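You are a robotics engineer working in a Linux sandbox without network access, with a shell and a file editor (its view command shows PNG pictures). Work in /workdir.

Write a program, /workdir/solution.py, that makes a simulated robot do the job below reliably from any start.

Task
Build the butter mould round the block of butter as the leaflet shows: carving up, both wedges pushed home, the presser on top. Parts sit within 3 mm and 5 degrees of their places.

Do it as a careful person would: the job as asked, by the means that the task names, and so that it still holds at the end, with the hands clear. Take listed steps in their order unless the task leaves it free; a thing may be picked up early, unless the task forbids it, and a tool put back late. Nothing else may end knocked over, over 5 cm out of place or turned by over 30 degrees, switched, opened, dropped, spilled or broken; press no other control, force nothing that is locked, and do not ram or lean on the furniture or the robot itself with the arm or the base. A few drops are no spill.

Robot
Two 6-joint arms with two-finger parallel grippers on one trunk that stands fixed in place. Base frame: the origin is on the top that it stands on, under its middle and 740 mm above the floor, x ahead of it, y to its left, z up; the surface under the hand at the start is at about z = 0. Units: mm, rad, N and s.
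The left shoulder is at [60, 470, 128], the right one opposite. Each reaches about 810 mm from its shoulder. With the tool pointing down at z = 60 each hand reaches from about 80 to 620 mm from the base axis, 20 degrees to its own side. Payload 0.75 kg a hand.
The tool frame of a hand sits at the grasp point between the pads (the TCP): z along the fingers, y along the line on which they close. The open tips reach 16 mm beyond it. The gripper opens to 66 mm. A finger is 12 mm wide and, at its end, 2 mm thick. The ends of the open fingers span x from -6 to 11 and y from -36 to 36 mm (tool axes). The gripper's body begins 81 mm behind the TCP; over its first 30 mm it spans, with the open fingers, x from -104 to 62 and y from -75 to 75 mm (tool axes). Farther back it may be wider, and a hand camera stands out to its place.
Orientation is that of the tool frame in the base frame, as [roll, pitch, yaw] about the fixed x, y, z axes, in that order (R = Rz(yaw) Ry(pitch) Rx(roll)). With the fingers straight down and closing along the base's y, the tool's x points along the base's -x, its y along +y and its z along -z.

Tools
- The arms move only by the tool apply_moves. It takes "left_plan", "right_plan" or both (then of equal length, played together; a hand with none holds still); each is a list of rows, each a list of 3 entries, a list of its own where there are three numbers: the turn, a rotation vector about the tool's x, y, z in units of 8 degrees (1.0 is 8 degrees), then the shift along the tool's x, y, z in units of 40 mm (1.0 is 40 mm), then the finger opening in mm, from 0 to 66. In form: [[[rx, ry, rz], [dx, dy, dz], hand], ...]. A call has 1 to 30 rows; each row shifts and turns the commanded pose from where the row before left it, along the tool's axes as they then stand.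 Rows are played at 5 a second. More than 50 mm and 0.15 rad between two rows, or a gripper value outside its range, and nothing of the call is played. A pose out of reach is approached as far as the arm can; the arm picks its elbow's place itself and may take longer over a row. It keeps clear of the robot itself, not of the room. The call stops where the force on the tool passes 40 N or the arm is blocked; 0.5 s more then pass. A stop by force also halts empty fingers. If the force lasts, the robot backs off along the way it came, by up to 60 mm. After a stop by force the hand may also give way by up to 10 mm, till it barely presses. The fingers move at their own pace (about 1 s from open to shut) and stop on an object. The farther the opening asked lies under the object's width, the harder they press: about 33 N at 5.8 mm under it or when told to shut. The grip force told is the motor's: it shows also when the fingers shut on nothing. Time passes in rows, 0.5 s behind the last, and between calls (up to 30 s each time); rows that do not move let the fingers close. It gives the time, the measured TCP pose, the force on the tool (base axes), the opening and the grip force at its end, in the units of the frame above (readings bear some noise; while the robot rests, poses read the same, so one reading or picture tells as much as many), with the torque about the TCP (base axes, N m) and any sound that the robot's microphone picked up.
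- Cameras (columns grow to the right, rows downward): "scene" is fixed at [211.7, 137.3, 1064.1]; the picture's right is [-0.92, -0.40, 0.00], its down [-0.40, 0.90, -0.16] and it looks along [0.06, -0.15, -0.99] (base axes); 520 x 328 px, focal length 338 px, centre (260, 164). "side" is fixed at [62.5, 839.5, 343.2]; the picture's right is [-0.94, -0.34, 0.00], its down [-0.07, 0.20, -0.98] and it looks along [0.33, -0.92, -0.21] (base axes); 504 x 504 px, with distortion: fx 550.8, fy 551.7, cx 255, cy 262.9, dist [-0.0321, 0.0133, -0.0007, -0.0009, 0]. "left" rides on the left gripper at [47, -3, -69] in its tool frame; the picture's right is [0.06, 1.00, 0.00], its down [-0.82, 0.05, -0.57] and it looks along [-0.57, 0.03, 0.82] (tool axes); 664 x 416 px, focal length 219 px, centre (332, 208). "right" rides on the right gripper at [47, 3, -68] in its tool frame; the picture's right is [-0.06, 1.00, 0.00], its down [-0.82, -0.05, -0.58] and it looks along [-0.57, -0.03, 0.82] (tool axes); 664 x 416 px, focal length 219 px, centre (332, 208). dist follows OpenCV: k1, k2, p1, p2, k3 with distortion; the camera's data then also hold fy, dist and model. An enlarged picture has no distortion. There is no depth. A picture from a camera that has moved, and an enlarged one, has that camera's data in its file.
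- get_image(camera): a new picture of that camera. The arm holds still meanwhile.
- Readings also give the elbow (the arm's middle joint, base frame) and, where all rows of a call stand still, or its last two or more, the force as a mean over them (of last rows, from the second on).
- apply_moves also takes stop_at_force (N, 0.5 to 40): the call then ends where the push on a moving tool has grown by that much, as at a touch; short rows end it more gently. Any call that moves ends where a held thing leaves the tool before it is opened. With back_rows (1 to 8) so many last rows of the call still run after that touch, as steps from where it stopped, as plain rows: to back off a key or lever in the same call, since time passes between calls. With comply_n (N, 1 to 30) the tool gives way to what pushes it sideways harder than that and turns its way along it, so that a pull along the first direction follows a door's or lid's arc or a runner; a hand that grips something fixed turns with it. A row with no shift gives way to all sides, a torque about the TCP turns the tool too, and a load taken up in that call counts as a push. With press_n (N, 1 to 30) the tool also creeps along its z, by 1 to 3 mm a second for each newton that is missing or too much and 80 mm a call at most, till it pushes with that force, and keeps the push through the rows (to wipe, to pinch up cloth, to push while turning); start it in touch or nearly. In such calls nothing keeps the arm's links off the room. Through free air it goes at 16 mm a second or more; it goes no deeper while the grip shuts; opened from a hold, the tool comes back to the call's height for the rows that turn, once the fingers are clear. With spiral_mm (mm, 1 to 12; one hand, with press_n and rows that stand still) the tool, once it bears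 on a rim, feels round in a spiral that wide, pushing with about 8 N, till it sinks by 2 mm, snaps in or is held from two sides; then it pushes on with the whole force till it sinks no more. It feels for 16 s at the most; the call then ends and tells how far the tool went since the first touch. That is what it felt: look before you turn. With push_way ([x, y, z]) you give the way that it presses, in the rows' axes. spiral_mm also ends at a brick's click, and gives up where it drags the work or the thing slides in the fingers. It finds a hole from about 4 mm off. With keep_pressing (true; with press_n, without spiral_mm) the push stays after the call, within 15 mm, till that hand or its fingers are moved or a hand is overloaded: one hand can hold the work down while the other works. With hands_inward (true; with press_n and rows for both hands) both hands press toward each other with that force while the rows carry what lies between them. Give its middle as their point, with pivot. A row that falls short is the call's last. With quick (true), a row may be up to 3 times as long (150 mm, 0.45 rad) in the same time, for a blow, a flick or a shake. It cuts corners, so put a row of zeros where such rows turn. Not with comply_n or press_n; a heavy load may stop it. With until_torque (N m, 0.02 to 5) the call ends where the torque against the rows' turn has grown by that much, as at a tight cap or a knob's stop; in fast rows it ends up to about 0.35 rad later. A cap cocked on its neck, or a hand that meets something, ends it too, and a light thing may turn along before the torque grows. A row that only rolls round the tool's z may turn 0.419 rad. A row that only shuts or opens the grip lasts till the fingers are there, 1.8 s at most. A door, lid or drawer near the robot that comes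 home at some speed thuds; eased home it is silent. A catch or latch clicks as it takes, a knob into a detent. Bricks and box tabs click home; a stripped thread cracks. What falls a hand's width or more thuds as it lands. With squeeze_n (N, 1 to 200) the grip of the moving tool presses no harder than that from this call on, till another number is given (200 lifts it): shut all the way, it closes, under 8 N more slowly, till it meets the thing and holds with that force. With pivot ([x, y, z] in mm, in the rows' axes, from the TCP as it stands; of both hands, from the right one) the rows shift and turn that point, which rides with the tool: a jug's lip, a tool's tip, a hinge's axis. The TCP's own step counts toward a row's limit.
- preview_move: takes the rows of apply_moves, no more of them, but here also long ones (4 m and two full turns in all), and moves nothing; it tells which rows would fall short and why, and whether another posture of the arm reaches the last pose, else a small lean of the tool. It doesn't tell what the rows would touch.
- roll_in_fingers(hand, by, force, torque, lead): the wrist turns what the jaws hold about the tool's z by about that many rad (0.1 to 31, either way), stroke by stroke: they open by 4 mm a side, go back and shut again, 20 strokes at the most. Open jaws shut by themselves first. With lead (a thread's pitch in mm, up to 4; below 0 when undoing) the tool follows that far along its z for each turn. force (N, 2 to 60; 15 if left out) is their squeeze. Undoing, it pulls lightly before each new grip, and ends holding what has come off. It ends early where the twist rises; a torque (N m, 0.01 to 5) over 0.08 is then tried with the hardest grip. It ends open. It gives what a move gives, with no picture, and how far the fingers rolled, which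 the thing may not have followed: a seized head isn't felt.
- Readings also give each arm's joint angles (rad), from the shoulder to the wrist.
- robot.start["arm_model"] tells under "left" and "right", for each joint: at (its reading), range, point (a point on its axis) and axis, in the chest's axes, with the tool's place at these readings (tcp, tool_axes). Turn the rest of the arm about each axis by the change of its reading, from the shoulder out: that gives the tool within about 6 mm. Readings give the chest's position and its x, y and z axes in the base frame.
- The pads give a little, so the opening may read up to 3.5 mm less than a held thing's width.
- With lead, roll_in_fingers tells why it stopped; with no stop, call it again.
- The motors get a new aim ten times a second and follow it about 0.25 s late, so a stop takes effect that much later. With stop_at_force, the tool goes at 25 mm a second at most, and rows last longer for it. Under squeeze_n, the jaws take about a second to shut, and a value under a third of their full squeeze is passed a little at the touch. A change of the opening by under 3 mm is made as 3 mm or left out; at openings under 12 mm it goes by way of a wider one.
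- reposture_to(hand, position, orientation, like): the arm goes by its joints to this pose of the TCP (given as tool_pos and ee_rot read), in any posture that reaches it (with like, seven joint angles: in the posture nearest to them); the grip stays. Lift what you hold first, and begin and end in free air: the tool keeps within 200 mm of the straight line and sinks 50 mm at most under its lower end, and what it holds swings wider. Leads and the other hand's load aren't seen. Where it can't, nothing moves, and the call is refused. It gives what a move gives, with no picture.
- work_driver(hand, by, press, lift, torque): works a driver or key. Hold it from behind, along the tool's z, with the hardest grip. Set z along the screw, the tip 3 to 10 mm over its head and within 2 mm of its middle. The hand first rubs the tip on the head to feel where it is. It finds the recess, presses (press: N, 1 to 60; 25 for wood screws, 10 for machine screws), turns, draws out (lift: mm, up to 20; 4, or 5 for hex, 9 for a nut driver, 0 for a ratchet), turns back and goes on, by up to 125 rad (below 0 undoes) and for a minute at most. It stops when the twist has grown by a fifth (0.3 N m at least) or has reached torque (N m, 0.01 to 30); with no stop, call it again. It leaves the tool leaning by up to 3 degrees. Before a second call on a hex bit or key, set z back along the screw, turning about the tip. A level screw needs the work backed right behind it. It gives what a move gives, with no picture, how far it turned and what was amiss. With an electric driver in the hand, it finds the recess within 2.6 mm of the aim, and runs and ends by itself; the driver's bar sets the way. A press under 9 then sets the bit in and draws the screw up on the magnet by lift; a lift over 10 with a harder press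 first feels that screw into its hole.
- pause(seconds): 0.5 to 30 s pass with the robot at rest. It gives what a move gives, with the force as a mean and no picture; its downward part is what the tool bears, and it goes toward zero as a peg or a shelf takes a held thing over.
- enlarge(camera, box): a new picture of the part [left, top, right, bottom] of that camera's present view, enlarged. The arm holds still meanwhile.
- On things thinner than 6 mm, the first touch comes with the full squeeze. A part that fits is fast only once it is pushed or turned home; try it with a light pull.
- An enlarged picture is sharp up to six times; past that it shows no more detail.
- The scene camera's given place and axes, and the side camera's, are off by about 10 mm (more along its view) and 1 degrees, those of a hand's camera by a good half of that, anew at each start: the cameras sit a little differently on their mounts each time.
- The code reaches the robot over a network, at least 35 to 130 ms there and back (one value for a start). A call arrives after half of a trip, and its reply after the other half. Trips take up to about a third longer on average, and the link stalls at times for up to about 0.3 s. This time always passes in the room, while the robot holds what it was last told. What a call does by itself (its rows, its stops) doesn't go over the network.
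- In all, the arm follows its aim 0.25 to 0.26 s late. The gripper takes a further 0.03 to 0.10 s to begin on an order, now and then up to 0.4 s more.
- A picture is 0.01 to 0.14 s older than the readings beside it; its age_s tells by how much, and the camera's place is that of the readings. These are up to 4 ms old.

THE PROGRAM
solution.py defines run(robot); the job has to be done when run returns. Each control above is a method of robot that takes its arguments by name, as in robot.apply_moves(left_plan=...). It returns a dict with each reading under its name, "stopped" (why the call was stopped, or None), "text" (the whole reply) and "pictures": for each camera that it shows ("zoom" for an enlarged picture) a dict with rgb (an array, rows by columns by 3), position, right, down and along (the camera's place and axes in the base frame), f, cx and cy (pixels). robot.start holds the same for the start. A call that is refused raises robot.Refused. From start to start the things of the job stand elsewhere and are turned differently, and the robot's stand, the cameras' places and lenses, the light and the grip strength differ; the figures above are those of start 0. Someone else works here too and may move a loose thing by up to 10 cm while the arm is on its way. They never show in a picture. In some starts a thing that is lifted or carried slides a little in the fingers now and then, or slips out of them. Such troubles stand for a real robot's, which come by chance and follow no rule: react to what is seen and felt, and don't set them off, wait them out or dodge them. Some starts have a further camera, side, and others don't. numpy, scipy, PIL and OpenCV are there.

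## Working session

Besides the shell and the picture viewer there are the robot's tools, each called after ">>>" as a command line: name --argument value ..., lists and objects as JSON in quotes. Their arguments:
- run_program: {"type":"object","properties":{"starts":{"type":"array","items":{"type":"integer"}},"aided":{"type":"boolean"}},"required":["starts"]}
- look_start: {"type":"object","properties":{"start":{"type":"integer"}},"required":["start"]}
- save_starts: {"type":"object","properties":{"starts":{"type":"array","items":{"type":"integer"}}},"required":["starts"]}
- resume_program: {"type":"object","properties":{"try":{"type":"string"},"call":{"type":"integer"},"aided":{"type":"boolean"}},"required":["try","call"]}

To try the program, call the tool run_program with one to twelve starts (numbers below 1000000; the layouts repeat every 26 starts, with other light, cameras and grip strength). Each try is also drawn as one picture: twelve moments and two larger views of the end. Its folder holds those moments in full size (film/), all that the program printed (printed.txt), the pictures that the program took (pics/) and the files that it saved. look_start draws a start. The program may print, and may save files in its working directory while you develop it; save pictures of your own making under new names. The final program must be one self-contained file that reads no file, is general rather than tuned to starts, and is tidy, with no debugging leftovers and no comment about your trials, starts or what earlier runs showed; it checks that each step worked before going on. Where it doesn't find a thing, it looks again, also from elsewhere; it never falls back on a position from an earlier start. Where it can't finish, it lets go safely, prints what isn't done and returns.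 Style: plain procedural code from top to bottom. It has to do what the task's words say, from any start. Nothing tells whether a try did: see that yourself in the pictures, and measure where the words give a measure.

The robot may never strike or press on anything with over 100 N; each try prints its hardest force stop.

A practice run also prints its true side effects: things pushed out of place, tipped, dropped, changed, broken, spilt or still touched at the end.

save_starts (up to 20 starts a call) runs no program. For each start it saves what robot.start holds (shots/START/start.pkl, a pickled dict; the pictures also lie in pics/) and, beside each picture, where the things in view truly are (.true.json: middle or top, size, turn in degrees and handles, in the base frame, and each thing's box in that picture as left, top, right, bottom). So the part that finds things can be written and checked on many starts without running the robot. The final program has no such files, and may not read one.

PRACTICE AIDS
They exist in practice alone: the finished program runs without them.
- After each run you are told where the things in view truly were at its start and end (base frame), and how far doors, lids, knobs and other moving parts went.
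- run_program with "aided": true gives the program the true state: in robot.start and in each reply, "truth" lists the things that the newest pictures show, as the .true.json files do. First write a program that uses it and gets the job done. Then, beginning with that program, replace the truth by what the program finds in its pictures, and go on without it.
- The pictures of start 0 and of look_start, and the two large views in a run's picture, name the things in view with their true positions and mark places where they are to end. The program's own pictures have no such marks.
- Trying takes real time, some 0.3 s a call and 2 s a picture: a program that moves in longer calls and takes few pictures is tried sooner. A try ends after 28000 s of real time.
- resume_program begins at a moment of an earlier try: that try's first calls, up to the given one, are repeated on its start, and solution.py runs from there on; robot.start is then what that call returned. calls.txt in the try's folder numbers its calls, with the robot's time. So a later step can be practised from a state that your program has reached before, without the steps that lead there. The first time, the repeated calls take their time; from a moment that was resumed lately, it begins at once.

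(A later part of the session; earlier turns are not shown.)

View /workdir/m.png

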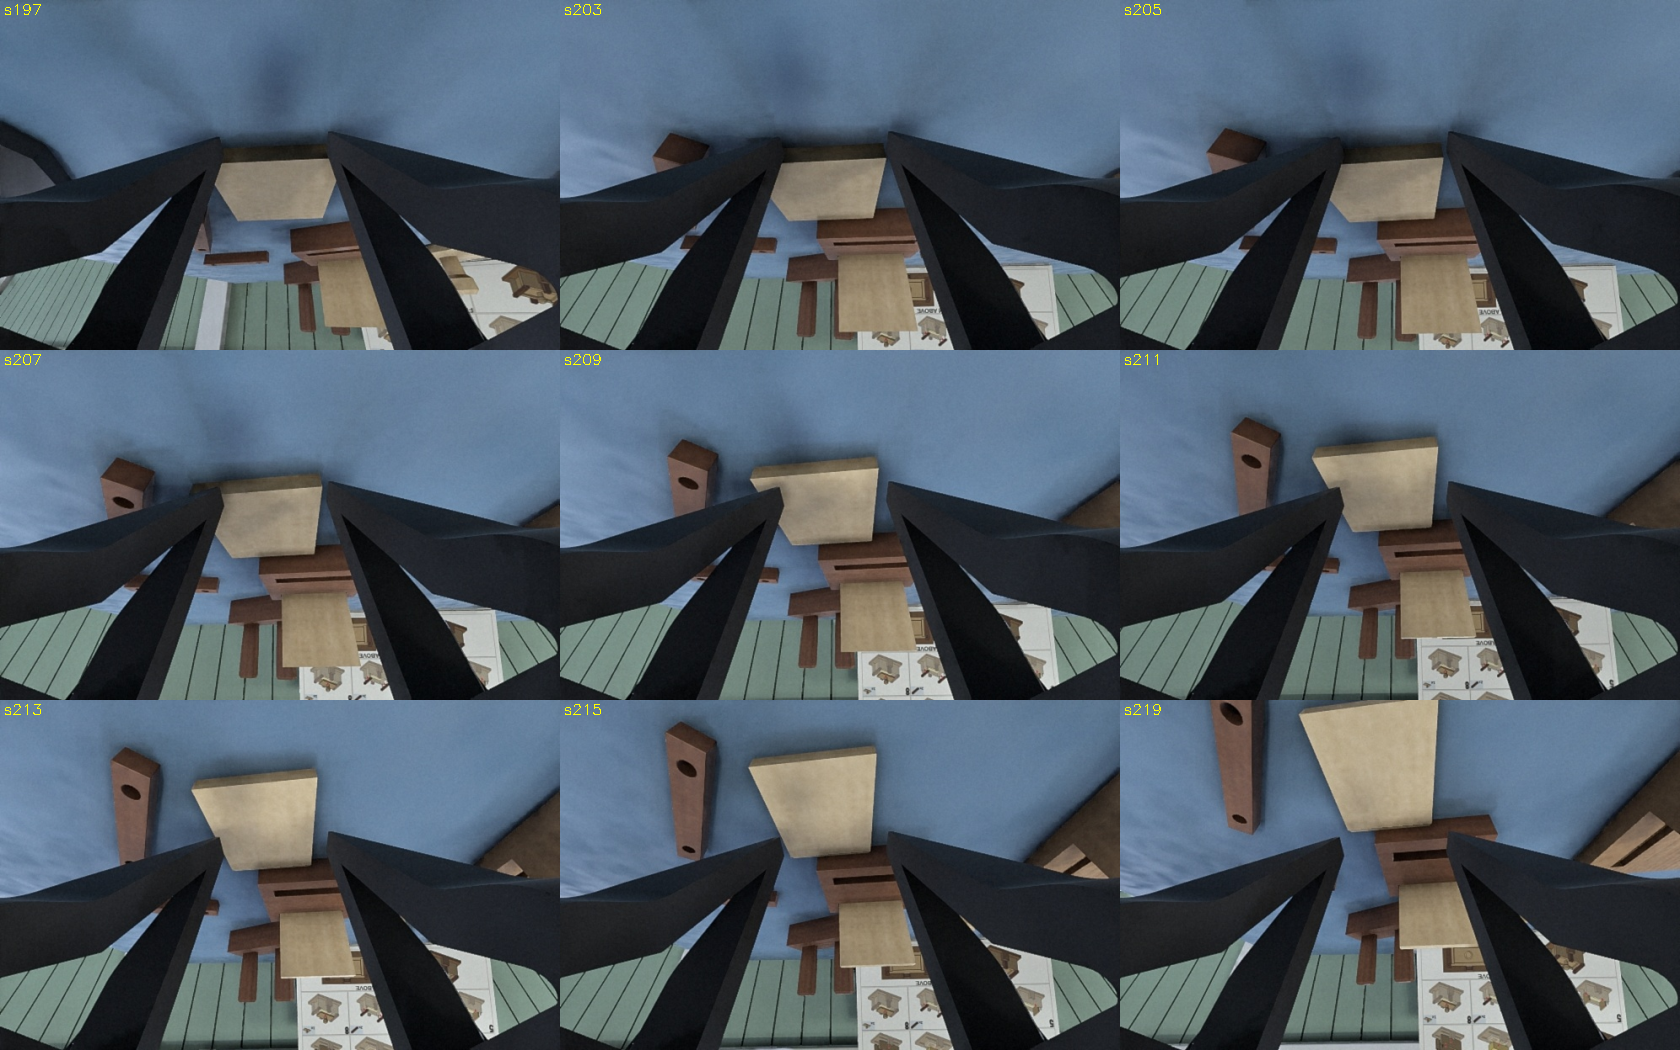

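```bash
cd /workdir; cat src/70_plan.py | sed -n 1,290p; cat res.sh
```

```text
# ---------------------------------------------------------------- how the parts go together

# For each kind of part, in the leaflet's order:
#   seats    its places on the bed
#   hover    the height over the seat at which it is clear of the whole mould
#   entry    heights over the seat at which it is lined up on its way down
#   slack    how well it has to be lined up
#   press    how far below its seat the hand aims
#   grips    (places along it, heights, turns of the jaws, width between them)
#   squeeze  the grip force
PARTS = {
    'plate': dict(seats=[shift(z=18)], hover=58, entry=(11,), slack=1.2, press=3, squeeze=200,
                  grips=[((0, 15, 30, 42), (8,), (0,), 58)]),
    'butter': dict(seats=[shift(z=33)], hover=45, entry=(5,), slack=1.4, press=0.5, squeeze=5.5,
                   grips=[((0, 6, 12), (33, 24), (0,), 53)]),
    'side board': dict(seats=[turn @ shift(y=36, z=12) for turn in (np.eye(4), HALF_TURN)], hover=105, entry=(70, 10),
                       slack=1.6, press=3, squeeze=200, grips=[((0, 22, 44), (72, 76), (0,), 12)]),
    'end board': dict(seats=[shift(x=x, z=18) @ rot_z(np.pi / 2) for x in (-65, 65)], hover=110, entry=(83,),
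                      slack=1.5, press=3, squeeze=200, grips=[((0, 11, 22), (68, 72), (0,), 10)]),
    'wedge': dict(seats=[turn @ shift(y=45, z=18.3) @ rot_x(-0.058) for turn in (np.eye(4), HALF_TURN)], hover=100,
                  entry=(83, 49), slack=1.8, press=3, squeeze=200,
                  grips=[((0,), (87, 58), (0,), 13), ((0,), (87, 50), (90,), 24)]),
    'tie bar': dict(seats=[shift(x=x, z=97) @ rot_z(np.pi / 2) for x in (-80.3, 80.3)], hover=42, entry=(23,),
                    slack=1.2, press=3, squeeze=200, grips=[((0, 12, 24, 38), (8,), (0,), 16)]),
    'presser': dict(seats=[shift(z=77)], hover=55, entry=(23,), slack=0.8, press=0, squeeze=200,
                    grips=[((0,), (47,), (0, 45, 90, 135), 32)]),
}
# The parts that are known to sit right, each with its seat.
SEATED = {}
# The grasps that have been tried: (hand, part, the tool's pose in the part's axes).
TRIED = []
# The opening of the jaws when their tips push a board.
PUSHING = 50


def free_seats(sort):
    return [seat for seat in PARTS[sort]['seats'] if all(apart(seat, taken)[0] > 1 for taken in SEATED.values())]


def ways_round(part, seat):
    """A side board has its grooves inward; every other part fits both ways round."""
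    return [seat] if kind(part) == 'side board' else [seat, seat @ HALF_TURN]


def staleness(hand, part, pose):
    """A cost for being like a grasp that has led to nothing before."""
    return sum(1.5 * np.exp(-(apart(tried, pose)[1] / 0.3) ** 2) for *who, tried in TRIED if who == [hand, part])


def grasps(hand, part):
    """The ways to hold a part, with the tool's pose in the part's axes, the most natural first."""
    found, soft = [], part == 'butter'
    for places, heights, turns, width in PARTS[kind(part)]['grips']:
        places = sorted({sign * place for place in places for sign in (-1, 1)})
        for place, height, turn, flip, lean, cant in itertools.product(
                places, heights, turns, (0, 180), range(-50, 51, 10), range(-12, 13, 6) if soft else [0]):
            pose = shift(x=place, z=height) @ rot_z(np.radians(turn + flip)) @ rot_y(np.radians(lean))
            pose = pose @ rot_x(np.pi + np.radians(cant)) @ inv(PAD)
            cost = (lean / 35) ** 2 + (place / (7 if soft else 45)) ** 2
            cost += abs(heights[0] - height) / 20 + abs(cant) / 8
            found.append(dict(pose=pose, width=width, cost=cost + staleness(hand, part, pose), rough=False))
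    return sorted(found, key=lambda grasp: grasp['cost'])


def rough_grasps(hand, part):
    """Ways to take a fallen part by whatever of it can be reached, to hand it over or to set it down anew."""
    pose, middle, found = world(part), middle_of(part), []
    for box, axis, flip in itertools.product(BOXES[kind(part)], range(3), (1, -1)):
        low, size = np.array(box[::2]), np.ptp(np.reshape(box, (3, 2)), axis=1)
        closing = flip * pose[:3, axis]
        if size[axis] > 58 or abs(closing[2]) > 0.95:
            continue
        level = np.cross((0, 0, 1), closing) / norm(closing[:2])
        down = frame(np.c_[level, closing, np.cross(level, closing)])
        places = [[extent / 2] if k == axis or extent < 26 else np.linspace(10, extent - 10, int(extent / 55) * 2 + 3)
                  for k, extent in enumerate(size)]
        for spot, lean in itertools.product(carry(pose, low + list(itertools.product(*places))), range(-75, 76, 15)):
            tool = inv(pose) @ shift(*spot) @ down @ rot_y(np.radians(lean)) @ inv(PAD)
            lever = norm((spot - middle)[:2]) / (10 if part == 'butter' else 60)
            cost = 1 + (lean / 35) ** 2 + (closing[2] / 0.6) ** 2 + lever ** 2
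            found.append(dict(pose=tool, width=size[axis], cost=cost + staleness(hand, part, tool), rough=True))
    return found


def cheapest(plans):
    return min(filter(None, plans), key=lambda plan: plan['cost'], default=None)


def opening_for(grasp, room):
    return min(66, grasp['width'] + 2 * room)


def strain(hand, tools, opening, boxes):
    """How awkward these tool poses are for the arm: near its limits or near things. Infinite if impossible."""
    path = [reach(hand, tool) for tool in tools]
    if any(q is None for q in path) or np.ptp(path, axis=0).max() > 1.2:
        return np.inf
    stretch = min(q[2] for q in path)
    limit = min(np.minimum(JOINT_HIGH - q, q - JOINT_LOW).min() for q in path)
    if stretch < 0.5 or limit < 0.07:
        return np.inf
    room = min(clearance(hand, path, jaw_points(opening), boxes, False).min() + 2,
               clearance(hand, path, BODY_POINTS, boxes).min() - 8)
    if room < 2:
        return np.inf
    shortfalls = np.array([(12 - room) / 8, (4 - room) / 0.7, (0.95 - stretch) / 0.28, (0.2 - limit) / 0.15])
    return np.sum(np.maximum(shortfalls, 0) ** 2)


def backed(tool, distance):
    return tool @ shift(z=-distance)


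def in_hand(hand):
    return inv(world(hand)) @ world(ARM[hand]['load'])


def lift_for(part):
    """How far a part has to go straight up to be clear of the things round it."""
    heights = np.arange(25, 150, 5)
    lifted = thing_points(part, world(part)) + np.outer(heights, (0, 0, 1))[:, None]
    room = distance_to(thing_boxes(name for name in things() if name != part), lifted)
    return heights[np.argmax(room > min(17, room.max() - 1))]


def takings(hand, part):
    """The grasps with which this hand can take a part, or the one with which it has it, the cheapest first.

    room is how far each jaw stays from the part on the way in. A roughly held part is lifted till it can swing down.
    """
    if base_of(part) in HANDS:
        return [dict(ARM[hand]['grasp'], pose=inv(in_hand(hand)), cost=0)] if base_of(part) == hand else []
    boxes, clear, found = surroundings(hand, (), False), lift_for(part), []
    for grasp in grasps(hand, part) + (rough_grasps(hand, part) if part in FALLEN else []):
        for room, share, extra in ((11, 1, 0), (5, 1, 2), (5, 0.5, 5))[:2 + grasp['rough']]:
            tool, opening, lift = world(part) @ grasp['pose'], opening_for(grasp, room), clear
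            if grasp['rough']:
                lift = max(lift, share * norm(corners_of([part]) - tool[:3, 3], axis=1).max() + 30)
            sunk = max(1.5 - carry(tool, jaw_points(opening))[:, 2].min(), 0)
            tool = shift(z=sunk) @ tool
            tools = [tool, backed(tool, 25), backed(tool, 55), shift(z=lift) @ tool]
            cost = strain(hand, tools, opening, boxes) if sunk < 3 else np.inf
            if cost < np.inf:
                cost += grasp['cost'] + extra
                found.append(dict(grasp, pose=inv(world(part)) @ tool, cost=cost, room=room, lift=lift))
                break
    return sorted(found, key=lambda grasp: grasp['cost'])


def seatings(hand, part, seat, choices, limit):
    """The ways for this hand to bring a part to a seat, as plans, the cheapest first."""
    boxes, found = surroundings(hand, [part], False), []
    hover = PARTS[kind(part)]['hover']
    for grasp in (grasp for grasp in choices if not grasp['rough']):
        if len(found) >= limit and grasp['cost'] > found[limit - 1]['cost']:
            break
        for way in ways_round(part, seat):
            tool = world('bed') @ way @ grasp['pose']
            tools = [tool, backed(tool, 30), shift(z=hover / 2) @ tool, shift(z=hover) @ tool]
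            cost = grasp['cost'] + strain(hand, tools, opening_for(grasp, 4), boxes)
            if cost < np.inf:
                found.append(dict(cost=cost, part=part, hand=hand, grasp=grasp, seat=way))
        found.sort(key=lambda plan: plan['cost'])
    return found[:limit]


def hands_apart(giving, taking):
    """The room between two hands that hold the same part."""
    boxes = hand_boxes(giving['pose'], giving['width'])
    tools = [backed(taking['pose'], distance) for distance in (0, 20, 45)]
    jaws = distance_to(boxes, np.array([carry(tool, jaw_points(taking['width'])) for tool in tools]))
    bodies = distance_to(boxes, np.array([carry(tool, BODY_POINTS) for tool in tools]))
    return min(jaws.min(), bodies.min() - 15)


def underside(giver, giving, taking):
    """The direction in a part that points down while it changes hands. On its pin it can tilt only a little."""
    if not giving['rough']:
        return np.array([0, 0, -1.0])
    down = giving['pose'][:3, 2] + taking['pose'][:3, 2] + 1e-6
    down /= norm(down)
    if by_pin(giver):
        now = -world(ARM[giver]['load'])[2, :3]
        down = now + (down - now) * min(1, 0.35 / norm(down - now))
    return down / norm(down)


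def plan_meeting(giver, part, giving, taking):
    """The best pose in the air for a part to change hands, or None."""
    taker, best = OTHER[giver], (2, None)
    tilt = Rotation.align_vectors([(0, 0, -1)], [underside(giver, giving, taking)])[0].as_matrix()
    boxes = surroundings(giver, [part], False)
    for x, y, z, turn in itertools.product((200, 300), (0, -90, 90), (110, 170, 230), np.radians(range(0, 360, 30))):
        pose = shift(x, y, z) @ rot_z(turn) @ frame(tilt)
        tool = pose @ giving['pose']
        cost = z / 400 + strain(giver, [tool, backed(tool, 45)], 40, boxes)
        if cost < best[0] and distance_to(boxes, thing_points(part, pose)[None])[0] > 40:
            others = boxes + arm_boxes(giver, reach(giver, tool))
            cost += strain(taker, [pose @ backed(taking['pose'], distance) for distance in (0, 55)], 66, others)
            if cost < best[0]:
                best = (cost, pose)
    return best[1]


def handover_cost(giver, giving, ending):
    """The cost of both grasps, and more where a hand would have to lie nearly level."""
    down = underside(giver, giving, ending['grasp'])
    steepness = min(grasp['pose'][:3, 2] @ down for grasp in (giving, ending['grasp']))
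    return 2 + giving['cost'] + ending['cost'] + (max(0.64 - steepness, 0) / 0.15) ** 2


def plan_handover(giver, part, choices, endings):
    """The best way for one hand to take a part and for the other one to get one of these holds of it, or None."""
    choices = [grasp for grasp in choices if part != 'butter' or not grasp['rough']]
    pairs = sorted(itertools.product(choices[:300], endings[:300]), key=lambda pair: handover_cost(giver, *pair))
    roomy = (pair for pair in pairs[:15000] if hands_apart(pair[0], pair[1]['grasp']) > 5)
    for giving, ending in itertools.islice(roomy, 30):
        meeting = plan_meeting(giver, part, giving, ending['grasp'])
        if meeting is not None:
            return dict(ending, cost=handover_cost(giver, giving, ending), giving=giving, meeting=meeting)
    return None


def plan_regrasp(giver, part, seats, choices):
    """A handover that ends at no seat yet: if it can be, with a hold that lets the giver take the part back for one."""
    taker = OTHER[giver]
    holds = [dict(cost=grasp['cost'], part=part, hand=taker, grasp=grasp, seat=None) for grasp in grasps(taker, part)]
    finals = [plan['grasp'] for seat in seats for plan in seatings(giver, part, seat, grasps(giver, part), 20)]
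    useful = [hold for hold in holds if any(hands_apart(hold['grasp'], final) > 10 for final in finals)]
    return plan_handover(giver, part, choices, useful) or plan_handover(giver, part, choices, holds)


def plan_carry(parts, seats):
    """The best way to bring one of these parts to the hardest of these seats, with one hand or with both."""
    choices = [(hand, part, takings(hand, part)) for hand in HANDS for part in parts]
    choices, best = [choice for choice in choices if choice[2]], []
    for seat in seats:
        plans = [plan for hand, part, found in choices for plan in seatings(hand, part, seat, found, 1)]
        if not plans or min(plan['cost'] for plan in plans) > 3.5:
            for hand, part, found in choices:
                endings = seatings(OTHER[hand], part, seat, grasps(OTHER[hand], part), 160)
                plans.append(plan_handover(hand, part, found, endings))
        best.append(cheapest(plans))
    if any(best):
        return max(filter(None, best), key=lambda plan: plan['cost'])
    return cheapest(plan_regrasp(hand, part, seats, found) for hand, part, found in choices)


def blind_view(hand, points):
    """What an enlarged picture of these points would be like, without taking it."""
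    view = WHOLE[hand]
    box = zoom_box(view, points, 8)
    scale = view['rgb'].shape[1] / (box[2] - box[0])
    return dict(view, f=view['f'] * scale, centre=(view['centre'] - box[:2]) * scale)


def plan_lookout(hand, part, seat, in_hand):
    """The posture from which the other hand best sees the part go into its seat, or None."""
    helper, entry = OTHER[hand], PARTS[kind(part)]['entry']
    kept = {name: dict(node) for name, node in NODES.items()}
    boxes = surroundings(helper, [part], False)
    for height in (PARTS[kind(part)]['hover'] + 10, 0, entry[-1]):
        tool = shift(z=height) @ world('bed') @ seat @ inv(in_hand)
        boxes += hand_boxes(tool, 40) + [(tool @ in_hand, BOXES[kind(part)][0])]
        if reach(hand, tool) is not None:
            boxes += arm_boxes(hand, reach(hand, tool))
    move_node(hand, tool)
    attach(part, None, tool @ in_hand)
    names = [name for name in things('bed') if name != part] + [part]
    points = corners_of(names)

    def knowledge(each):
        view = blind_view(each, points)
        marks = edge_marks(view, names, 12)
        slopes = sensitivity(view, marks, [part, hand, helper])
        return slopes.T * np.where(norm(marks['change'], axis=1) > 0.2, 1, 0.2) @ slopes

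    known = knowledge(hand) + np.diag(np.tile((2 * HAND_LEEWAY) ** -2, 3))
    best = (np.inf, None)
    for q in lookouts(helper, (tool @ in_hand)[:3, 3] * (0.5, 0.5, 1) + world('bed')[:3, 3] / 2, boxes):
        move_node(helper, true_pose(helper, q))
        doubt = np.diag(inv(known + knowledge(helper)))[:6] @ np.array([1, 1, 1, 50, 50, 50]) ** 2
        if doubt < best[0]:
            best = (doubt, q)
    NODES.update(kept)
    return best[1]


#!/bin/bash
# usage: res.sh RUN CALL [extras]  -> solution.py that goes on from that run's saved state
cd /workdir; echo "RESUME='/workdir/runs/$1/state$(printf %03d $2).pkl'" > dev/_res.py; shift; shift; ./build.sh dev/dbg.py dev/_res.py dev/res.py "$@"
```

```bash
cd /workdir; cat src/80_work.py
```

```text
# ---------------------------------------------------------------- the work

def travel_to(hand, tool):
    q = reach(hand, tool)
    if q is None:
        raise Trouble(f'the {hand} hand cannot reach that far')
    travel(hand, q)


def settle(hand):
    drive(hand, [ARM[hand]['aim']] * 2)


def let_go(hand, room=4):
    """Open the jaws a little and draw the hand back."""
    ARM[hand]['load'] = None
    set_fingers(hand, opening_for(ARM[hand]['grasp'], room), squeeze_n=200)
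    settle(hand)
    push_to(hand, backed(world(hand), 30), 6)


def close_in(hand, part, grasp):
    """Bring the open jaws round a part, looking as they come. They don't sweep sideways after one that has moved."""
    points = thing_points(part, world(part))[None]
    under = [name for name in ('bed', 'long rack', 'short rack', 'wedge rack')
             if part in FALLEN and base_of(part) == part and distance_to(thing_boxes([name]), points)[0] < 20]
    for doubt, distance in ((25, 22), (4, 7), (4, 0)):
        seen = look([hand], part, doubt, *under[:1])
        goal = backed(world(part) @ grasp['pose'], distance)
        if not seen or norm((inv(world(hand)) @ goal)[:2, 3]) > max(doubt, 12):
            raise Trouble(f'the {kind(part)} is not where it was')
        go_to(hand, goal)
        if apart(world(hand), goal)[0] > 4.5:
            raise Trouble(f'the {hand} hand cannot get to the {kind(part)}')


def take_hold(hand, part, grasp):
    """Bring the hand to a part and shut the jaws on it. If that fails, the hand draws back."""
    arm, opening = ARM[hand], opening_for(grasp, grasp.get('room', 11))
    set_fingers(hand, opening)
    travel_to(hand, backed(world(part) @ grasp['pose'], 55))
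    arm['grasp'], outside = grasp, world(hand)
    try:
        close_in(hand, part, grasp)
        set_fingers(hand, 0, squeeze_n=PARTS[kind(part)]['squeeze'])
        settle(hand)
        if not holds(hand):
            raise Trouble(f'the {hand} hand did not get hold of the {kind(part)}')
    except Trouble:
        TRIED.append((hand, part, grasp['pose']))
        set_fingers(hand, opening, squeeze_n=200)
        push_to(hand, backed(world(hand), max((inv(outside) @ world(hand))[2, 3], 0)))
        if base_of(part) not in HANDS and (part in FALLEN or sum(part in each[:2] for each in TRIED) > 1):
            lose(part)
        raise
    miss = to_steps(inv(PAD) @ inv(world(hand)) @ world(part) @ grasp['pose'] @ PAD)
    hold_at(hand, part, world(hand) @ PAD @ from_steps(miss * (1, 0, 1, 0.5, 1, 0)) @ inv(grasp['pose'] @ PAD))
    arm.update(load=part, mishaps=0)


def pick_up(hand, part, grasp):
    park(OTHER[hand])
    NODES[part]['origin'] = world(part)
    take_hold(hand, part, grasp)
    push_to(hand, shift(z=grasp['lift']) @ aimed(hand), 5)
    if grasp['rough']:
        settle(hand)
        see_hang(hand)


def hand_over(taker, part, grasp, meeting):
    giver = OTHER[taker]
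    park(taker)
    travel_to(giver, meeting @ inv(in_hand(giver)))
    if ARM[giver]['grasp']['rough']:
        see_hang(giver)
    take_hold(taker, part, grasp)
    let_go(giver)
    park(giver)


def misfit(part, place):
    """How far the corners of a part's foot are from a place on the bed: sideways and upward, at most."""
    foot = foot_of(part)
    error = carry(inv(world('bed')) @ world(part), foot) - carry(place, foot)
    return norm(error[:, :2], axis=1).max(), abs(error[:, 2]).max()


def over_seat(seat, height):
    """The place so high over a seat. Above the boards it follows the way that they lean."""
    boards = [name for name in SEATED if kind(name) == 'side board']
    sway = np.zeros(3)
    if len(boards) == 2 and seat[2, 3] + height > 90:
        sway = np.mean([((NODES[name]['pose'] - NODES[name]['home']) @ (0, 0, 85, 1))[:3] for name in boards], 0)
    return shift(*sway[:2]) @ seat @ shift(z=height)


def tool_for(hand, place):
    return world('bed') @ place @ inv(in_hand(hand))


def watch(hands, part, doubt=0):
    if not look(hands, part, doubt, 'bed'):
        raise Trouble(f'the {kind(part)} and the mould do not look as expected')


def line_up(hand, hands, part, seat, height):
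    slack = PARTS[kind(part)]['slack']
    for _ in range(5):
        go_to(hand, tool_for(hand, over_seat(seat, height)), 6, 0.8 * slack)
        watch(hands, part)
        sideways, upward = misfit(part, over_seat(seat, height))
        if sideways < slack and upward < 2.5:
            return


def lower(hand, goal, lag=5):
    """Let the load down to a goal in short stages, keeping it in line. Returns False where it lags by so many mm."""
    for stage in between(aimed(hand), goal, 8, 1):
        for _ in range(3):
            stopped = push_to(hand, stage, 3)
            points, miss = miss_of(hand, stage)
            if stopped or miss[:, 2].mean() > lag:
                return False
            if norm(miss[:, :2], axis=1).max() < 1.6 or not allow_for(hand, points, miss * (1, 1, 0)):
                break
    return True


def wiggle(hand, goal, size):
    """Feel round the line to a goal with a light push, so that a part that rests on a rim finds its way in."""
    grasp, path = inv(in_hand(hand)), []
    centre = shift(z=world(hand)[2, 3] - goal[2, 3] - 4) @ goal @ in_hand(hand)
    for angle in np.linspace(0, 4 * np.pi, 20):
        radius = size * np.sin(angle / 4) ** 0.5
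        path.append(reach(hand, centre @ shift(radius * np.cos(angle), radius * np.sin(angle))
                          @ rot_z(0.006 * radius * np.sin(1.5 * angle)) @ grasp))
    drive(hand, [q for q in path if q is not None])


def work_down(hand, part, goal):
    """Lower a part to a goal. Where it rests on a rim or sticks, wiggle it for as long as that gets it further."""
    heights = []
    while not lower(hand, goal, 5 if len(heights) < 2 else 9):
        if heights and world(hand)[2, 3] > heights[-1] - 3:
            return False
        heights.append(world(hand)[2, 3])
        wiggle(hand, goal, 2 if kind(part) == 'side board' else 3.5)
    return True


def lift_out(hand):
    """Draw a hand's load straight up out of the mould, as far as the arm reaches."""
    part = ARM[hand]['load']
    place, how = inv(world('bed')) @ world(part), PARTS[kind(part)]
    rise = how['seats'][0][2, 3] + how['hover'] - place[2, 3]
    if norm(place[:2, 3]) < 130 and rise > 0:
        path = (reach(hand, tool) for tool in between(world(hand), shift(z=rise) @ world(hand), 5, 1))
        drive(hand, list(itertools.takewhile(lambda q: q is not None, path)))


def sits(part, seat, slack=2.5):
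    """Whether a part is down on its seat. The butter and the presser have play there, which the slack limits."""
    rise = carry(inv(world('bed') @ seat) @ world(part), foot_of(part))[:, 2]
    limits = {'butter': (slack, 2.3), 'presser': (2 * slack - 0.5, 2.3), 'wedge': (9, 3.3)}
    sideways, upward = limits.get(kind(part), (5, 2.3))
    return misfit(part, seat)[0] < sideways and -5 < rise.min() and rise.max() < upward


def push_home(hand, hands, wedge):
    """Push a wedge down firmly: the arm gives like a spring, with about a newton for each millimetre."""
    push_to(hand, shift(z=-16) @ aimed(hand), 2.5)
    settle(hand)
    push_to(hand, world(hand), 3)
    watch(hands, wedge)


def butter_towards(seat):
    """How far the butter has strayed from the middle of the bed towards a side board's seat."""
    return (inv(world('bed')) @ world('butter'))[1, 3] * np.sign(seat[1, 3])


def nudge_butter(hand, hands, board, seat):
    """Where the butter has strayed towards a side board, lean that board against it till it is back in the middle."""
    upright = aimed(hand)
    for lean in (0.035, 0.05, 0.065, 0.08):
        if butter_towards(seat) > 1.3:
            push_to(hand, tool_for(hand, seat @ shift(z=3) @ rot_x(lean) @ shift(z=-5)), 2)
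            watch(hands, board)
    push_to(hand, upright, 2)


def leave_in(hand, hands, part, seat):
    """Finish a part that is down on its seat, ease off the push, let go and see that it stays."""
    if kind(part) == 'wedge':
        push_home(hand, hands, part)
    if kind(part) == 'side board':
        nudge_butter(hand, hands, part, seat)
    if aimed(hand)[2, 3] < world(hand)[2, 3] - 1.5:
        push_to(hand, shift(z=-1) @ world(hand), 3)
    attach(part, 'bed')
    NODES[part]['home'] = seat
    let_go(hand)
    watch(hands, part)
    if not sits(part, seat):
        raise Trouble(f'the {kind(part)} does not sit right')
    SEATED[part] = seat


def post_lookout(hand, part, seat):
    """Send the other hand to where it sees a held part and its seat, and look. Returns the hands that watch."""
    lookout, hands = plan_lookout(hand, part, seat, in_hand(hand)), [hand]
    if lookout is not None:
        set_fingers(OTHER[hand], 66)
        travel(OTHER[hand], lookout)
        hands.append(OTHER[hand])
    watch(hands, part, 25)
    return hands


def set_in(hand, part, seat):
    """Carry the part to the mould and lower it into its seat while the other hand watches."""
    how = PARTS[kind(part)]
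    travel_to(hand, tool_for(hand, over_seat(seat, how['hover'])))
    hands = post_lookout(hand, part, seat)
    jaws = carry(tool_for(hand, seat), jaw_points(ARM[hand]['gap']))
    if distance_to(thing_boxes(things('bed')), jaws[None])[0] < -0.5:
        raise Trouble(f'the {kind(part)} is so held that the fingers would not fit into the mould')
    for again in range(5):
        for upper, under in zip(how['entry'], [*how['entry'][1:], -how['press']]):
            if again and under > misfit(part, seat)[1] + 2:
                continue
            line_up(hand, hands, part, seat, upper)
            if not work_down(hand, part, tool_for(hand, over_seat(seat, under))):
                break
        watch(hands, part)
        if sits(part, seat, 1.2 + 0.25 * again):
            leave_in(hand, hands, part, seat)
            return
        push_to(hand, shift(z=3) @ world(hand), 3)
    raise Trouble(f'the {kind(part)} does not go into its place')


def best_taking(part):
    """The free hand and the grasp with which a part is taken most easily."""
    choices = [(hand, grasp) for hand in HANDS if not ARM[hand]['load'] for grasp in takings(hand, part)]
    return min(choices, key=lambda choice: choice[1]['cost'], default=(None, None))


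def centre_butter():
    """If one side board has pushed the butter aside, take hold of the other one to push it back."""
    board = max(('side board 1', 'side board 2'), key=lambda name: butter_towards(SEATED[name]))
    if butter_towards(SEATED[board]) > 2:
        hand, grasp = best_taking(board)
        if hand:
            seat = SEATED.pop(board)
            park(OTHER[hand])
            take_hold(hand, board, grasp)
            leave_in(hand, post_lookout(hand, board, seat), board, seat)


def put_down(hand):
    """Set a hand's load down on a free spot of the table, as upright as it will go, so that it topples that way."""
    lift_out(hand)
    part, grasp, boxes = ARM[hand]['load'], ARM[hand]['grasp'], surroundings(hand)
    axes = world(part)[:3, :3]
    up = axes[:, 2] * (np.sign(axes[2, 2]) if part == 'butter' else 1)
    righting, best = Rotation.align_vectors([(0, 0, 1)], [up])[0].as_rotvec(), (-1.5, None)
    for share in (0,) if by_pin(hand) else (1, 0.8, 0.6, 0):
        tilt = from_steps(np.r_[0, 0, 0, share * righting]) @ frame(axes)
        lowest = thing_points(part, tilt)[:, 2].min()
        for x, y, turn in itertools.product(range(140, 540, 50), range(-400, 401, 50), np.radians(range(0, 360, 45))):
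            pose = shift(x, y, -lowest) @ rot_z(turn) @ tilt
            cost = -min(distance_to(boxes, thing_points(part, pose)[None])[0], 70) / 10
            if cost < best[0]:
                tool, opening = pose @ inv(in_hand(hand)), opening_for(grasp, 11)
                if carry(tool, jaw_points(opening))[:, 2].min() > 1:
                    cost += strain(hand, [tool, backed(tool, 30), shift(z=50) @ tool], opening, boxes)
                    best = min(best, (cost, tool), key=lambda pair: pair[0])
        if best[1] is not None:
            travel_to(hand, shift(z=50) @ best[1])
            break
    lower(hand, shift(z=-3 - corners_of([part])[:, 2].min()) @ world(hand))
    attach(part, None)
    FALLEN.add(part)
    let_go(hand, 11)
    if share < 1 or ARM[hand]['mishaps'] > 2:
        lose(part)


def stand_up(part, shove):
    """A flat end board is too wide for the jaws: push it against a wall with the fingertips and tip it up there."""
    hand, tools = shove['hand'], shove['tools']
    behind = inv(world(part)) @ tools[0]
    TRIED.append((hand, part, behind))
    park(OTHER[hand])
    set_fingers(hand, PUSHING)
    travel_to(hand, backed(tools[0], 55))
    try:
        close_in(hand, part, dict(pose=behind))
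        for tool in tools[1:]:
            if push_to(hand, tool, 3):
                break
    finally:
        push_to(hand, backed(world(hand), 55), 5)
        lose(part)


def take_aside(part):
    """Take a part from where it is and set it down on a free spot."""
    if base_of(part) not in HANDS:
        hand, grasp = best_taking(part)
        shove = not hand and kind(part) == 'end board' and plan_shove(part)
        if shove:
            stand_up(part, shove)
            return
        if not hand:
            lose(part)
            raise Trouble(f'neither hand can take the {kind(part)}')
        pick_up(hand, part, grasp)
    put_down(base_of(part))


def clear_mould():
    """Take the side boards off the mould again, so that the butter can be set anew."""
    for board in sorted(('side board 1', 'side board 2'), key=lambda name: -middle_of(name)[2]):
        if base_of(board) in HANDS or base_of(board) != 'long rack' and apart(world(board), world('bed'))[0] < 110:
            SEATED.pop(board, None)
            take_aside(board)


def bring(sort):
    """Bring one more part of this kind to its seat, or at least into a better position for that."""
    if sort == 'butter':
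        clear_mould()
    parts = [name for name in NODES if kind(name) == sort and name not in SEATED]
    first = [name for name in parts if base_of(name) in HANDS + ('bed',)] or FALLEN.intersection(parts) or parts
    stuck = any(arm['load'] and arm['mishaps'] > 2 for arm in ARM.values())
    plan = not stuck and plan_carry(first, free_seats(sort))
    if not plan:
        take_aside(min(first))
        return
    hand, part = plan['hand'], plan['part']
    if base_of(part) not in HANDS:
        grasp = plan.get('giving', plan['grasp'])
        pick_up(OTHER[hand] if 'giving' in plan else hand, part, grasp)
        if grasp['rough']:
            return
    if 'giving' in plan:
        hand_over(hand, part, plan['grasp'], plan['meeting'])
    if plan['seat'] is not None:
        set_in(hand, part, plan['seat'])
    if sort == 'side board' and not free_seats(sort):
        centre_butter()


def butter_has_shifted():
    """Have the free hands look whether the butter still sits where it was set."""
    hands = []
    for hand in HANDS:
        postures = [] if ARM[hand]['load'] else list(lookouts(hand, middle_of('butter'), surroundings(hand)))
        if postures:
            travel(hand, min(postures, key=lambda q: norm(q - PARKED)))
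            hands.append(hand)
    return (hands and look(hands, 'bed', 25)
            and not (look(hands, 'butter', 0) and misfit('butter', SEATED['butter'])[0] < 3))


def check_load(hand):
    """See how a hand's load sits. Butter that has swung between the jaws would soon fall, so it is set down."""
    ARM[hand]['mishaps'] += 1
    if ARM[hand]['grasp']['rough'] or not look([hand], ARM[hand]['load'], 0):
        see_hang(hand)
        if ARM[hand]['load'] == 'butter':
            put_down(hand)


def recover(sort):
    """After trouble: draw the hands back, and look at the table again."""
    for hand in HANDS:
        if ARM[hand]['load']:
            lift_out(hand)
            check_load(hand)
        elif ARM[hand]['opening'] == 0:
            set_fingers(hand, opening_for(ARM[hand]['grasp'], 7), squeeze_n=200)
            push_to(hand, shift(z=40) @ aimed(hand))
    if 'slab' not in NODES:
        put('slab', None, NOWHERE)
    survey(['bed'] + [base_of(name) for name in NODES if kind(name) == sort])
    if sort == 'side board' and butter_has_shifted():
        del SEATED['butter']


def steps_left():
    return [sort for sort in PARTS if free_seats(sort)]


def works(action, *arguments):
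    """Do something and tell whether it worked."""
    try:
        action(*arguments)
    except (Trouble, ValueError, LINK['robot'].Refused) as trouble:
        print('Trouble:', trouble)
        return False
    return True


def build(fine):
    """Go through the leaflet's steps; a step that goes wrong is looked at and begun again."""
    rounds = []
    while steps_left() and rounds.count(steps_left()[0]) < 14:
        rounds.append(steps_left()[0])
        fine = (fine and not LOST or works(recover, steps_left()[0])) and works(bring, steps_left()[0])


def run(robot):
    wake(robot)
    for name, contents in STOCK.items():
        put(name, None, NOWHERE)
        for part, pose in contents.items():
            put(part, name, pose)
    for hand in HANDS:
        works(find_mount, hand)
    build(works(survey, [name for name in STOCK if name != 'leaflet'], True))
    for hand in HANDS:
        if ARM[hand]['load']:
            works(put_down, hand)
        works(park, hand)
    print('Not done: ' + ', '.join(steps_left()) if steps_left() else 'Done: the mould is built.')
```

```bash
cd /workdir; cat src/40_motion.py
```

```text
# ---------------------------------------------------------------- moving an arm

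# q: the joints as read. aim: where the last order would leave them in free air. side: the way each joint
# last moved. errors: what the six readings and the shoulder's place are off by, and spread: the covariance
# of that. bias: how the true tool pose is turned and shifted beyond that, where the hand now is.
ARM = {hand: dict(side=np.zeros(6), opening=66, load=None, mishaps=0, errors=np.zeros(9), bias=np.eye(4),
                  spread=np.diag([0.015, 0.02, 0.02, 0.04, 0.04, 0.04, 5, 5, 1]) ** 2) for hand in HANDS}
LINK = {}
# The parts that may lie any way up; and those that have to be looked for, with the pose last known.
FALLEN, LOST = set(), {}
# How far a hand may be from where even a well known arm puts it.
HAND_LEEWAY = np.array([2.5, 2.5, 2.5, 0.012, 0.012, 0.012])


class Trouble(Exception):
    """A step did not work."""


def model_pose(hand, q, errors):
    return shift(*errors[6:]) @ tool_at(hand, q + errors[:6])


def true_pose(hand, q):
    tool, bias = model_pose(hand, q, ARM[hand]['errors']), ARM[hand]['bias']
    return frame(bias[:3, :3] @ tool[:3, :3], tool[:3, 3] + bias[:3, 3])


def reach(hand, tool):
    """Joint readings at which the hand truly has this pose, or None."""
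    bias, errors = ARM[hand]['bias'], ARM[hand]['errors']
    q = joints_for(hand, frame(bias[:3, :3].T @ tool[:3, :3], tool[:3, 3] - bias[:3, 3] - errors[6:]))
    if q is None or np.any(q - errors[:6] < JOINT_LOW) or np.any(q - errors[:6] > JOINT_HIGH):
        return None
    return q - errors[:6]


def hand_doubt(hand):
    """How each error of the arm moves the hand where it now is, and the covariance of the hand's pose."""
    arm = ARM[hand]
    back = inv(model_pose(hand, arm['q'], arm['errors']))
    slopes = np.transpose([to_steps(back @ model_pose(hand, arm['q'], arm['errors'] + step)) * 1e4
                           for step in np.eye(9) / 1e4])
    return slopes, slopes @ arm['spread'] @ slopes.T + np.diag(HAND_LEEWAY ** 2)


def learn(hand, lasting):
    """Take over the hand's pose as the cameras saw it: for this place, or also as a lesson on the arm's errors."""
    arm, seen = ARM[hand], world(hand)
    if lasting:
        slopes, doubt = hand_doubt(hand)
        gain = arm['spread'] @ slopes.T @ inv(doubt)
        arm['errors'] = arm['errors'] + gain @ to_steps(inv(model_pose(hand, arm['q'], arm['errors'])) @ seen)
        arm['spread'] = arm['spread'] - gain @ slopes @ arm['spread']
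    tool = model_pose(hand, arm['q'], arm['errors'])
    arm['bias'] = frame(seen[:3, :3] @ tool[:3, :3].T, seen[:3, 3] - tool[:3, 3])


def note(reply):
    """Take over the readings of a reply."""
    for hand in HANDS:
        if hand + '_tool_pos' in reply:
            arm = ARM[hand]
            arm['q'], arm['gap'] = np.delete(reply[hand + '_joint angles'], 2), reply[hand + '_finger_gap']
            arm['force'] = np.array(reply[hand + '_wrist_force'])
            put(hand, None, true_pose(hand, arm['q']), GRIPPER)
            put(hand + ' finger 1', hand, shift(y=arm['gap'] / 2), FINGER)
            put(hand + ' finger 2', hand, shift(y=-arm['gap'] / 2), mirrored(FINGER, 1, -1)[len(FINGER):])


def order_for(hand, q, side):
    """The pose to command so that the joints come to rest at q, allowing for sag and friction."""
    upper, lower = np.sin(q[1] + 0.2), np.sin(q[1] + q[2])
    sag = np.array([0, 18 * upper + 12 * lower, 9.5 * lower, 0, 0, 0])
    play = np.array([3.6, 2.8, 2, 2.8, 2.3, 5]) + 0.4 * abs(sag)
    return tool_at(hand, q + (side * play - sag) / 1000)


def lose(part):
    LOST[part] = world(part)
    attach(part, None, NOWHERE)


def holds(hand):
    return -4.5 < ARM[hand]['gap'] - ARM[hand]['grasp']['width'] < 2.5


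def drive(hand, path, pace=1.0, **options):
    """Take the arm through a list of joint angles. Returns why it was stopped, or None."""
    arm = ARM[hand]
    orders = [order_for(hand, arm['aim'], arm['side'])]
    for q in path:
        moves = ((q - arm['aim']) * arm['side'] > 0) | (abs(q - arm['aim']) > 0.002)
        arm['side'] = np.where(moves, np.sign(q - arm['aim']), arm['side'])
        arm['aim'] = np.where(moves, q, arm['aim'])
        orders += between(orders[-1], order_for(hand, arm['aim'], arm['side']), 48 * pace, 0.145 * pace)
    rows = []
    for before, after in zip(orders, orders[1:] + orders[-1:]):
        steps = to_steps(inv(before) @ after)
        rows.append([(steps[3:] / np.radians(8)).tolist(), (steps[:3] / 40).tolist(), arm['opening']])
    for some in np.array_split(np.arange(len(rows)), len(rows) // 30 + 1):
        reply = LINK['robot'].apply_moves(**{hand + '_plan': [rows[k] for k in some]}, **options)
        note(reply)
        stopped = reply['stopped'] or next((key for key in reply if 'out of reach' in key), None)
        empty = [each for each in HANDS if ARM[each]['load']
                 and (not holds(each) or each == hand and 'left the tool' in str(stopped))]
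        if stopped or empty:
            arm.update(aim=arm['q'], side=np.zeros(6))
        for each in empty:
            part, ARM[each]['load'] = ARM[each]['load'], None
            lose(part)
            raise Trouble(f'the {kind(part)} slipped out of the {each} hand')
        if stopped:
            return stopped
    return None


def straight(hand, start, goal, mm=8):
    """Joint angles along the straight way between two tool poses, or None if it leaves the reach."""
    path = [reach(hand, tool) for tool in between(start, goal, mm, mm / 200)]
    if any(q is None for q in path) or abs(np.diff(path + path[-1:], axis=0)).max() > 0.5:
        return None
    return path


def aimed(hand):
    """The true pose that the hand is heading for."""
    return true_pose(hand, ARM[hand]['aim'])


def push_to(hand, goal, mm=8, **options):
    """Aim the hand at a pose along a straight line, even if something holds it back."""
    path = straight(hand, aimed(hand), goal, mm)
    if path is None:
        raise Trouble(f'the {hand} hand cannot reach that far')
    return drive(hand, path, **options)


def miss_of(hand, goal):
    """Points that matter, in the tool's axes: the foot of its load, or the jaws. And how far they are off."""
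    points = oblong(-8, 8, -30, 30, 13)
    if ARM[hand]['load']:
        points = carry(inv(world(hand)) @ world(ARM[hand]['load']), foot_of(ARM[hand]['load']))
    return points, carry(world(hand), points) - carry(goal, points)


def allow_for(hand, points, miss):
    """Put a miss down to errors of the joints, so that the next move makes up for it. Each joint that
    moves brings in a small error of its own, so as few of them are used as will do."""
    q = ARM[hand]['q']
    moved = [carry(true_pose(hand, q + step), points) - carry(true_pose(hand, q), points) for step in np.eye(6) / 1e3]
    slopes, miss = (np.array(moved) * (1, 1, 0.5)).reshape(6, -1).T * 1e3, (miss * (1, 1, 0.5)).ravel()
    options = []
    for used in itertools.product((0, 1), repeat=6):
        some = slopes * used
        error = np.linalg.solve(some.T @ some + 4e3 * np.eye(6), some.T @ miss)
        options.append((norm(miss - some @ error) ** 2 + norm(0.002 * some) ** 2 + 4e3 * error @ error, error))
    error = min(options, key=lambda option: option[0])[1]
    ARM[hand]['aim'] = ARM[hand]['aim'] + 0.85 * error
    return error.any()


def go_to(hand, goal, mm=12, within=1.5):
    """Bring the hand to a pose through free air, in a straight line, and correct what it falls short."""
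    for tries_left in range(5, -1, -1):
        stopped = push_to(hand, goal, mm)
        points, miss = miss_of(hand, goal)
        if stopped or norm(miss.mean(0)) > 9:
            raise Trouble(f'the {hand} hand met something')
        if norm(miss * (1, 1, 0.5), axis=1).max() < within or not tries_left or not allow_for(hand, points, miss):
            return


def set_fingers(hand, opening, **options):
    """Open or shut the jaws. Tips that rest on the table are raised first, since they could stick as they part."""
    lowest = carry(aimed(hand), jaw_points(ARM[hand]['gap']))[:, 2].min()
    if opening > ARM[hand]['opening'] and lowest < 2.5:
        push_to(hand, shift(z=3.5 - lowest) @ aimed(hand))
    ARM[hand]['opening'] = float(opening)
    drive(hand, [], **options)


# ---------------------------------------------------------------- keeping clear

def box_points(box, spacing):
    """Points over the surface of a box."""
    axes = [np.linspace(low, high, int((high - low) / spacing) + 2) for low, high in np.reshape(box, (3, 2))]
    points = np.stack(np.meshgrid(*axes), -1).reshape(-1, 3)
    return points[np.any((points == points.min(0)) | (points == points.max(0)), 1)]


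def finger_points():
    rings = np.concatenate([np.linspace(low, high, count, endpoint=False) for low, high, count
                            in zip(FINGER_OUTLINES, FINGER_OUTLINES[1:], (7, 3, 2))])
    return np.r_[rings, (rings + np.roll(rings, 1, 1)) / 2].reshape(-1, 3)


FINGER_POINTS = finger_points()
BODY_POINTS = np.concatenate([box_points(box, 35) for box in GRIPPER_BOXES])
# The robot's own post, the far end of its working space, and the round feet of its arms.
FIXED_BOXES = [(np.eye(4), box) for box in ((-50, 50, -50, 50, 0, 40), (-25, 25, -25, 25, 0, 1100),
                                            (770, 900, -1500, 1500, 0, 500))]
FIXED_BOXES += [(shift(*SHOULDER[hand][:2]) @ rot_z(turn), box)
                for hand in HANDS for turn in np.radians(range(0, 180, 30))
                for box in ((-118, 118, -32, 32, 0, 90), (-58, 58, -15, 15, 0, 160))]


def jaw_points(opening):
    finger = FINGER_POINTS + (0, opening / 2, 0)
    return np.r_[finger, finger * (1, -1, 1)]


def hand_points(opening):
    return np.r_[jaw_points(opening)[::2], BODY_POINTS]


def thing_points(name, pose):
    return carry(pose, np.concatenate([box_points(box, 15) for box in BOXES[kind(name)]]))


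def hand_boxes(tool, opening):
    boxes = list(GRIPPER_BOXES)
    for points in np.split(FINGER_POINTS[:len(FINGER_POINTS) // 2], 4):
        low, high = points.min(0) + (0, opening / 2, -6), points.max(0) + (2, opening / 2 + 2, 0)
        boxes += [(low[0], high[0], y0, y1, low[2], high[2]) for y0, y1 in ((low[1], high[1]), (-high[1], -low[1]))]
    return [(tool, box) for box in boxes]


def arm_boxes(hand, q):
    elbow, wrist, _ = arm_links(hand, q)
    boxes = []
    for start, end in ((SHOULDER[hand], elbow), (elbow, wrist)):
        way = end - start
        pose = shift(*start) @ rot_z(np.arctan2(way[1], way[0])) @ rot_y(np.arctan2(norm(way[:2]), way[2]))
        boxes.append((pose, (-45, 45, -50, 50, -30, norm(way) + 35)))
    return boxes


def thing_boxes(names):
    return [(world(name), box) for name in names for box in BOXES[kind(name)]]


def surroundings(hand, leave_out=(), other_arm=True):
    """All that this hand has to keep clear of, as (pose, box)."""
    boxes = list(FIXED_BOXES)
    names = things()
    if other_arm:
        other = OTHER[hand]
        boxes += arm_boxes(other, ARM[other]['q']) + hand_boxes(world(other), ARM[other]['gap'])
        names += things(other)
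    return boxes + thing_boxes(name for name in names if name not in leave_out)


def distance_to(boxes, points):
    """For each row of points, the least distance to the boxes."""
    least = np.full(len(points), 1e3)
    middle = points.mean(1)
    radius = norm(points - middle[:, None], axis=2).max()
    for pose, box in boxes:
        low, high = np.array(box[::2]), np.array(box[1::2])
        centre, half = carry(pose, (low + high) / 2), (high - low) / 2
        near = norm(np.maximum(abs((middle - centre) @ pose[:3, :3]) - half, 0), axis=1) < radius + 60
        if near.any():
            out = abs((points[near] - centre) @ pose[:3, :3]) - half
            distance = np.sqrt(np.sum(np.maximum(out, 0) ** 2, 2)) + np.minimum(out.max(2), 0)
            least[near] = np.minimum(least[near], distance.min(1))
    return least


def clearance(hand, path, points, boxes, table=True):
    """For each posture, the room left round the arm and round these points of its tool."""
    outline = np.array([carry(true_pose(hand, q), points) for q in path])
    limbs = np.array([np.linspace(*arm_links(hand, q)[:2], 7) for q in path])
    room = np.minimum(distance_to(boxes, outline), distance_to(boxes, limbs) - 45)
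    return np.minimum(room, outline[..., 2].min(1)) if table else room


def joint_line(start, goal, step=0.03):
    count = int(np.max(abs(goal - start) * (1, 1, 0.8, 0.5, 0.6, 0.3)) / step) + 1
    return list(np.linspace(start, goal, count + 1)[1:])


def find_route(hand, goal):
    """Postures that lead from here to the goal with room to spare, or None."""
    arm = ARM[hand]
    points = hand_points(arm['gap'])
    if arm['load']:
        points = np.r_[points, thing_points(arm['load'], inv(world(hand)) @ world(arm['load']))]
    boxes, start = surroundings(hand), arm['q']
    ends = np.array([start, goal])
    room_at_ends = np.minimum(clearance(hand, ends, points, boxes), 25) - 2

    def is_free(a, b):
        """The wanted room grows to 25 mm away from the two ends: more slowly, the longer the search goes on."""
        line = np.array(joint_line(a, b))
        wanted = np.minimum((room_at_ends + growth * norm(line[:, None] - ends, axis=2)).min(1), 25)
        return all(np.all(clearance(hand, line[k::4], points, boxes) > wanted[k::4])
                   for k in range(min(4, len(line))))

    trees = [[[start]], [[goal]]]
    for attempt, growth in enumerate(np.geomspace(45, 11, 600)):
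        grown, other = trees[attempt % 2], trees[1 - attempt % 2]
        way = grown[0]
        if attempt:
            if attempt < 7 or RANDOM.random() < 0.5:
                way = grown[-1 if attempt < 7 else RANDOM.integers(len(grown))]
                rise = (0, 0, 45) if attempt < 7 else RANDOM.normal((0, 0, 35), 30)
                step = reach(hand, shift(*rise) @ true_pose(hand, way[-1]))
            else:
                target = start + (goal - start) * RANDOM.random()
                target += RANDOM.normal((0, -0.3, 0, 0, 0, 0), (0.3, 0.35, 0.35, 0.15, 0.35, 0.4))
                target = np.clip(target, JOINT_LOW, JOINT_HIGH)
                way = min(grown, key=lambda branch: norm(branch[-1] - target))
                step = way[-1] + (target - way[-1]) * min(1, RANDOM.uniform(0.1, 0.7) / norm(target - way[-1]))
            if step is None or not is_free(way[-1], step):
                continue
            way = way + [step]
            grown.append(way)
        rest = min(other, key=lambda branch: norm(branch[-1] - way[-1]))
        if is_free(way[-1], rest[-1]):
            stops = (way + rest[::-1])[::-1 if attempt % 2 else 1]
            route = [stops.pop(0)]
            while stops:
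                far = next((k for k in range(len(stops) - 1, 0, -1) if is_free(route[-1], stops[k])), 0)
                route.append(stops[far])
                stops = stops[far + 1:]
            return route
    return None


def travel(hand, goal):
    """Take the arm to a posture, round whatever is in the way. Where a row falls short, the way is planned anew."""
    ARM[hand]['bias'] = np.eye(4)
    for _ in range(3):
        route = find_route(hand, goal)
        if route is None:
            raise Trouble(f'no clear way for the {hand} hand')
        path = []
        for start, end in zip(route, route[1:]):
            count = len(joint_line(start, end, 0.04 if ARM[hand]['load'] else 0.055)) + 2
            share = np.arange(1, count + 1) / count
            path += list(start + np.outer(share - 0.1 * np.sin(2 * np.pi * share), end - start))
        stopped = drive(hand, path)
        ARM[hand]['aim'] = ARM[hand]['q']
        if not stopped:
            return
        if 'out of reach' not in stopped:
            break
    raise Trouble(f'the {hand} hand met something')
```

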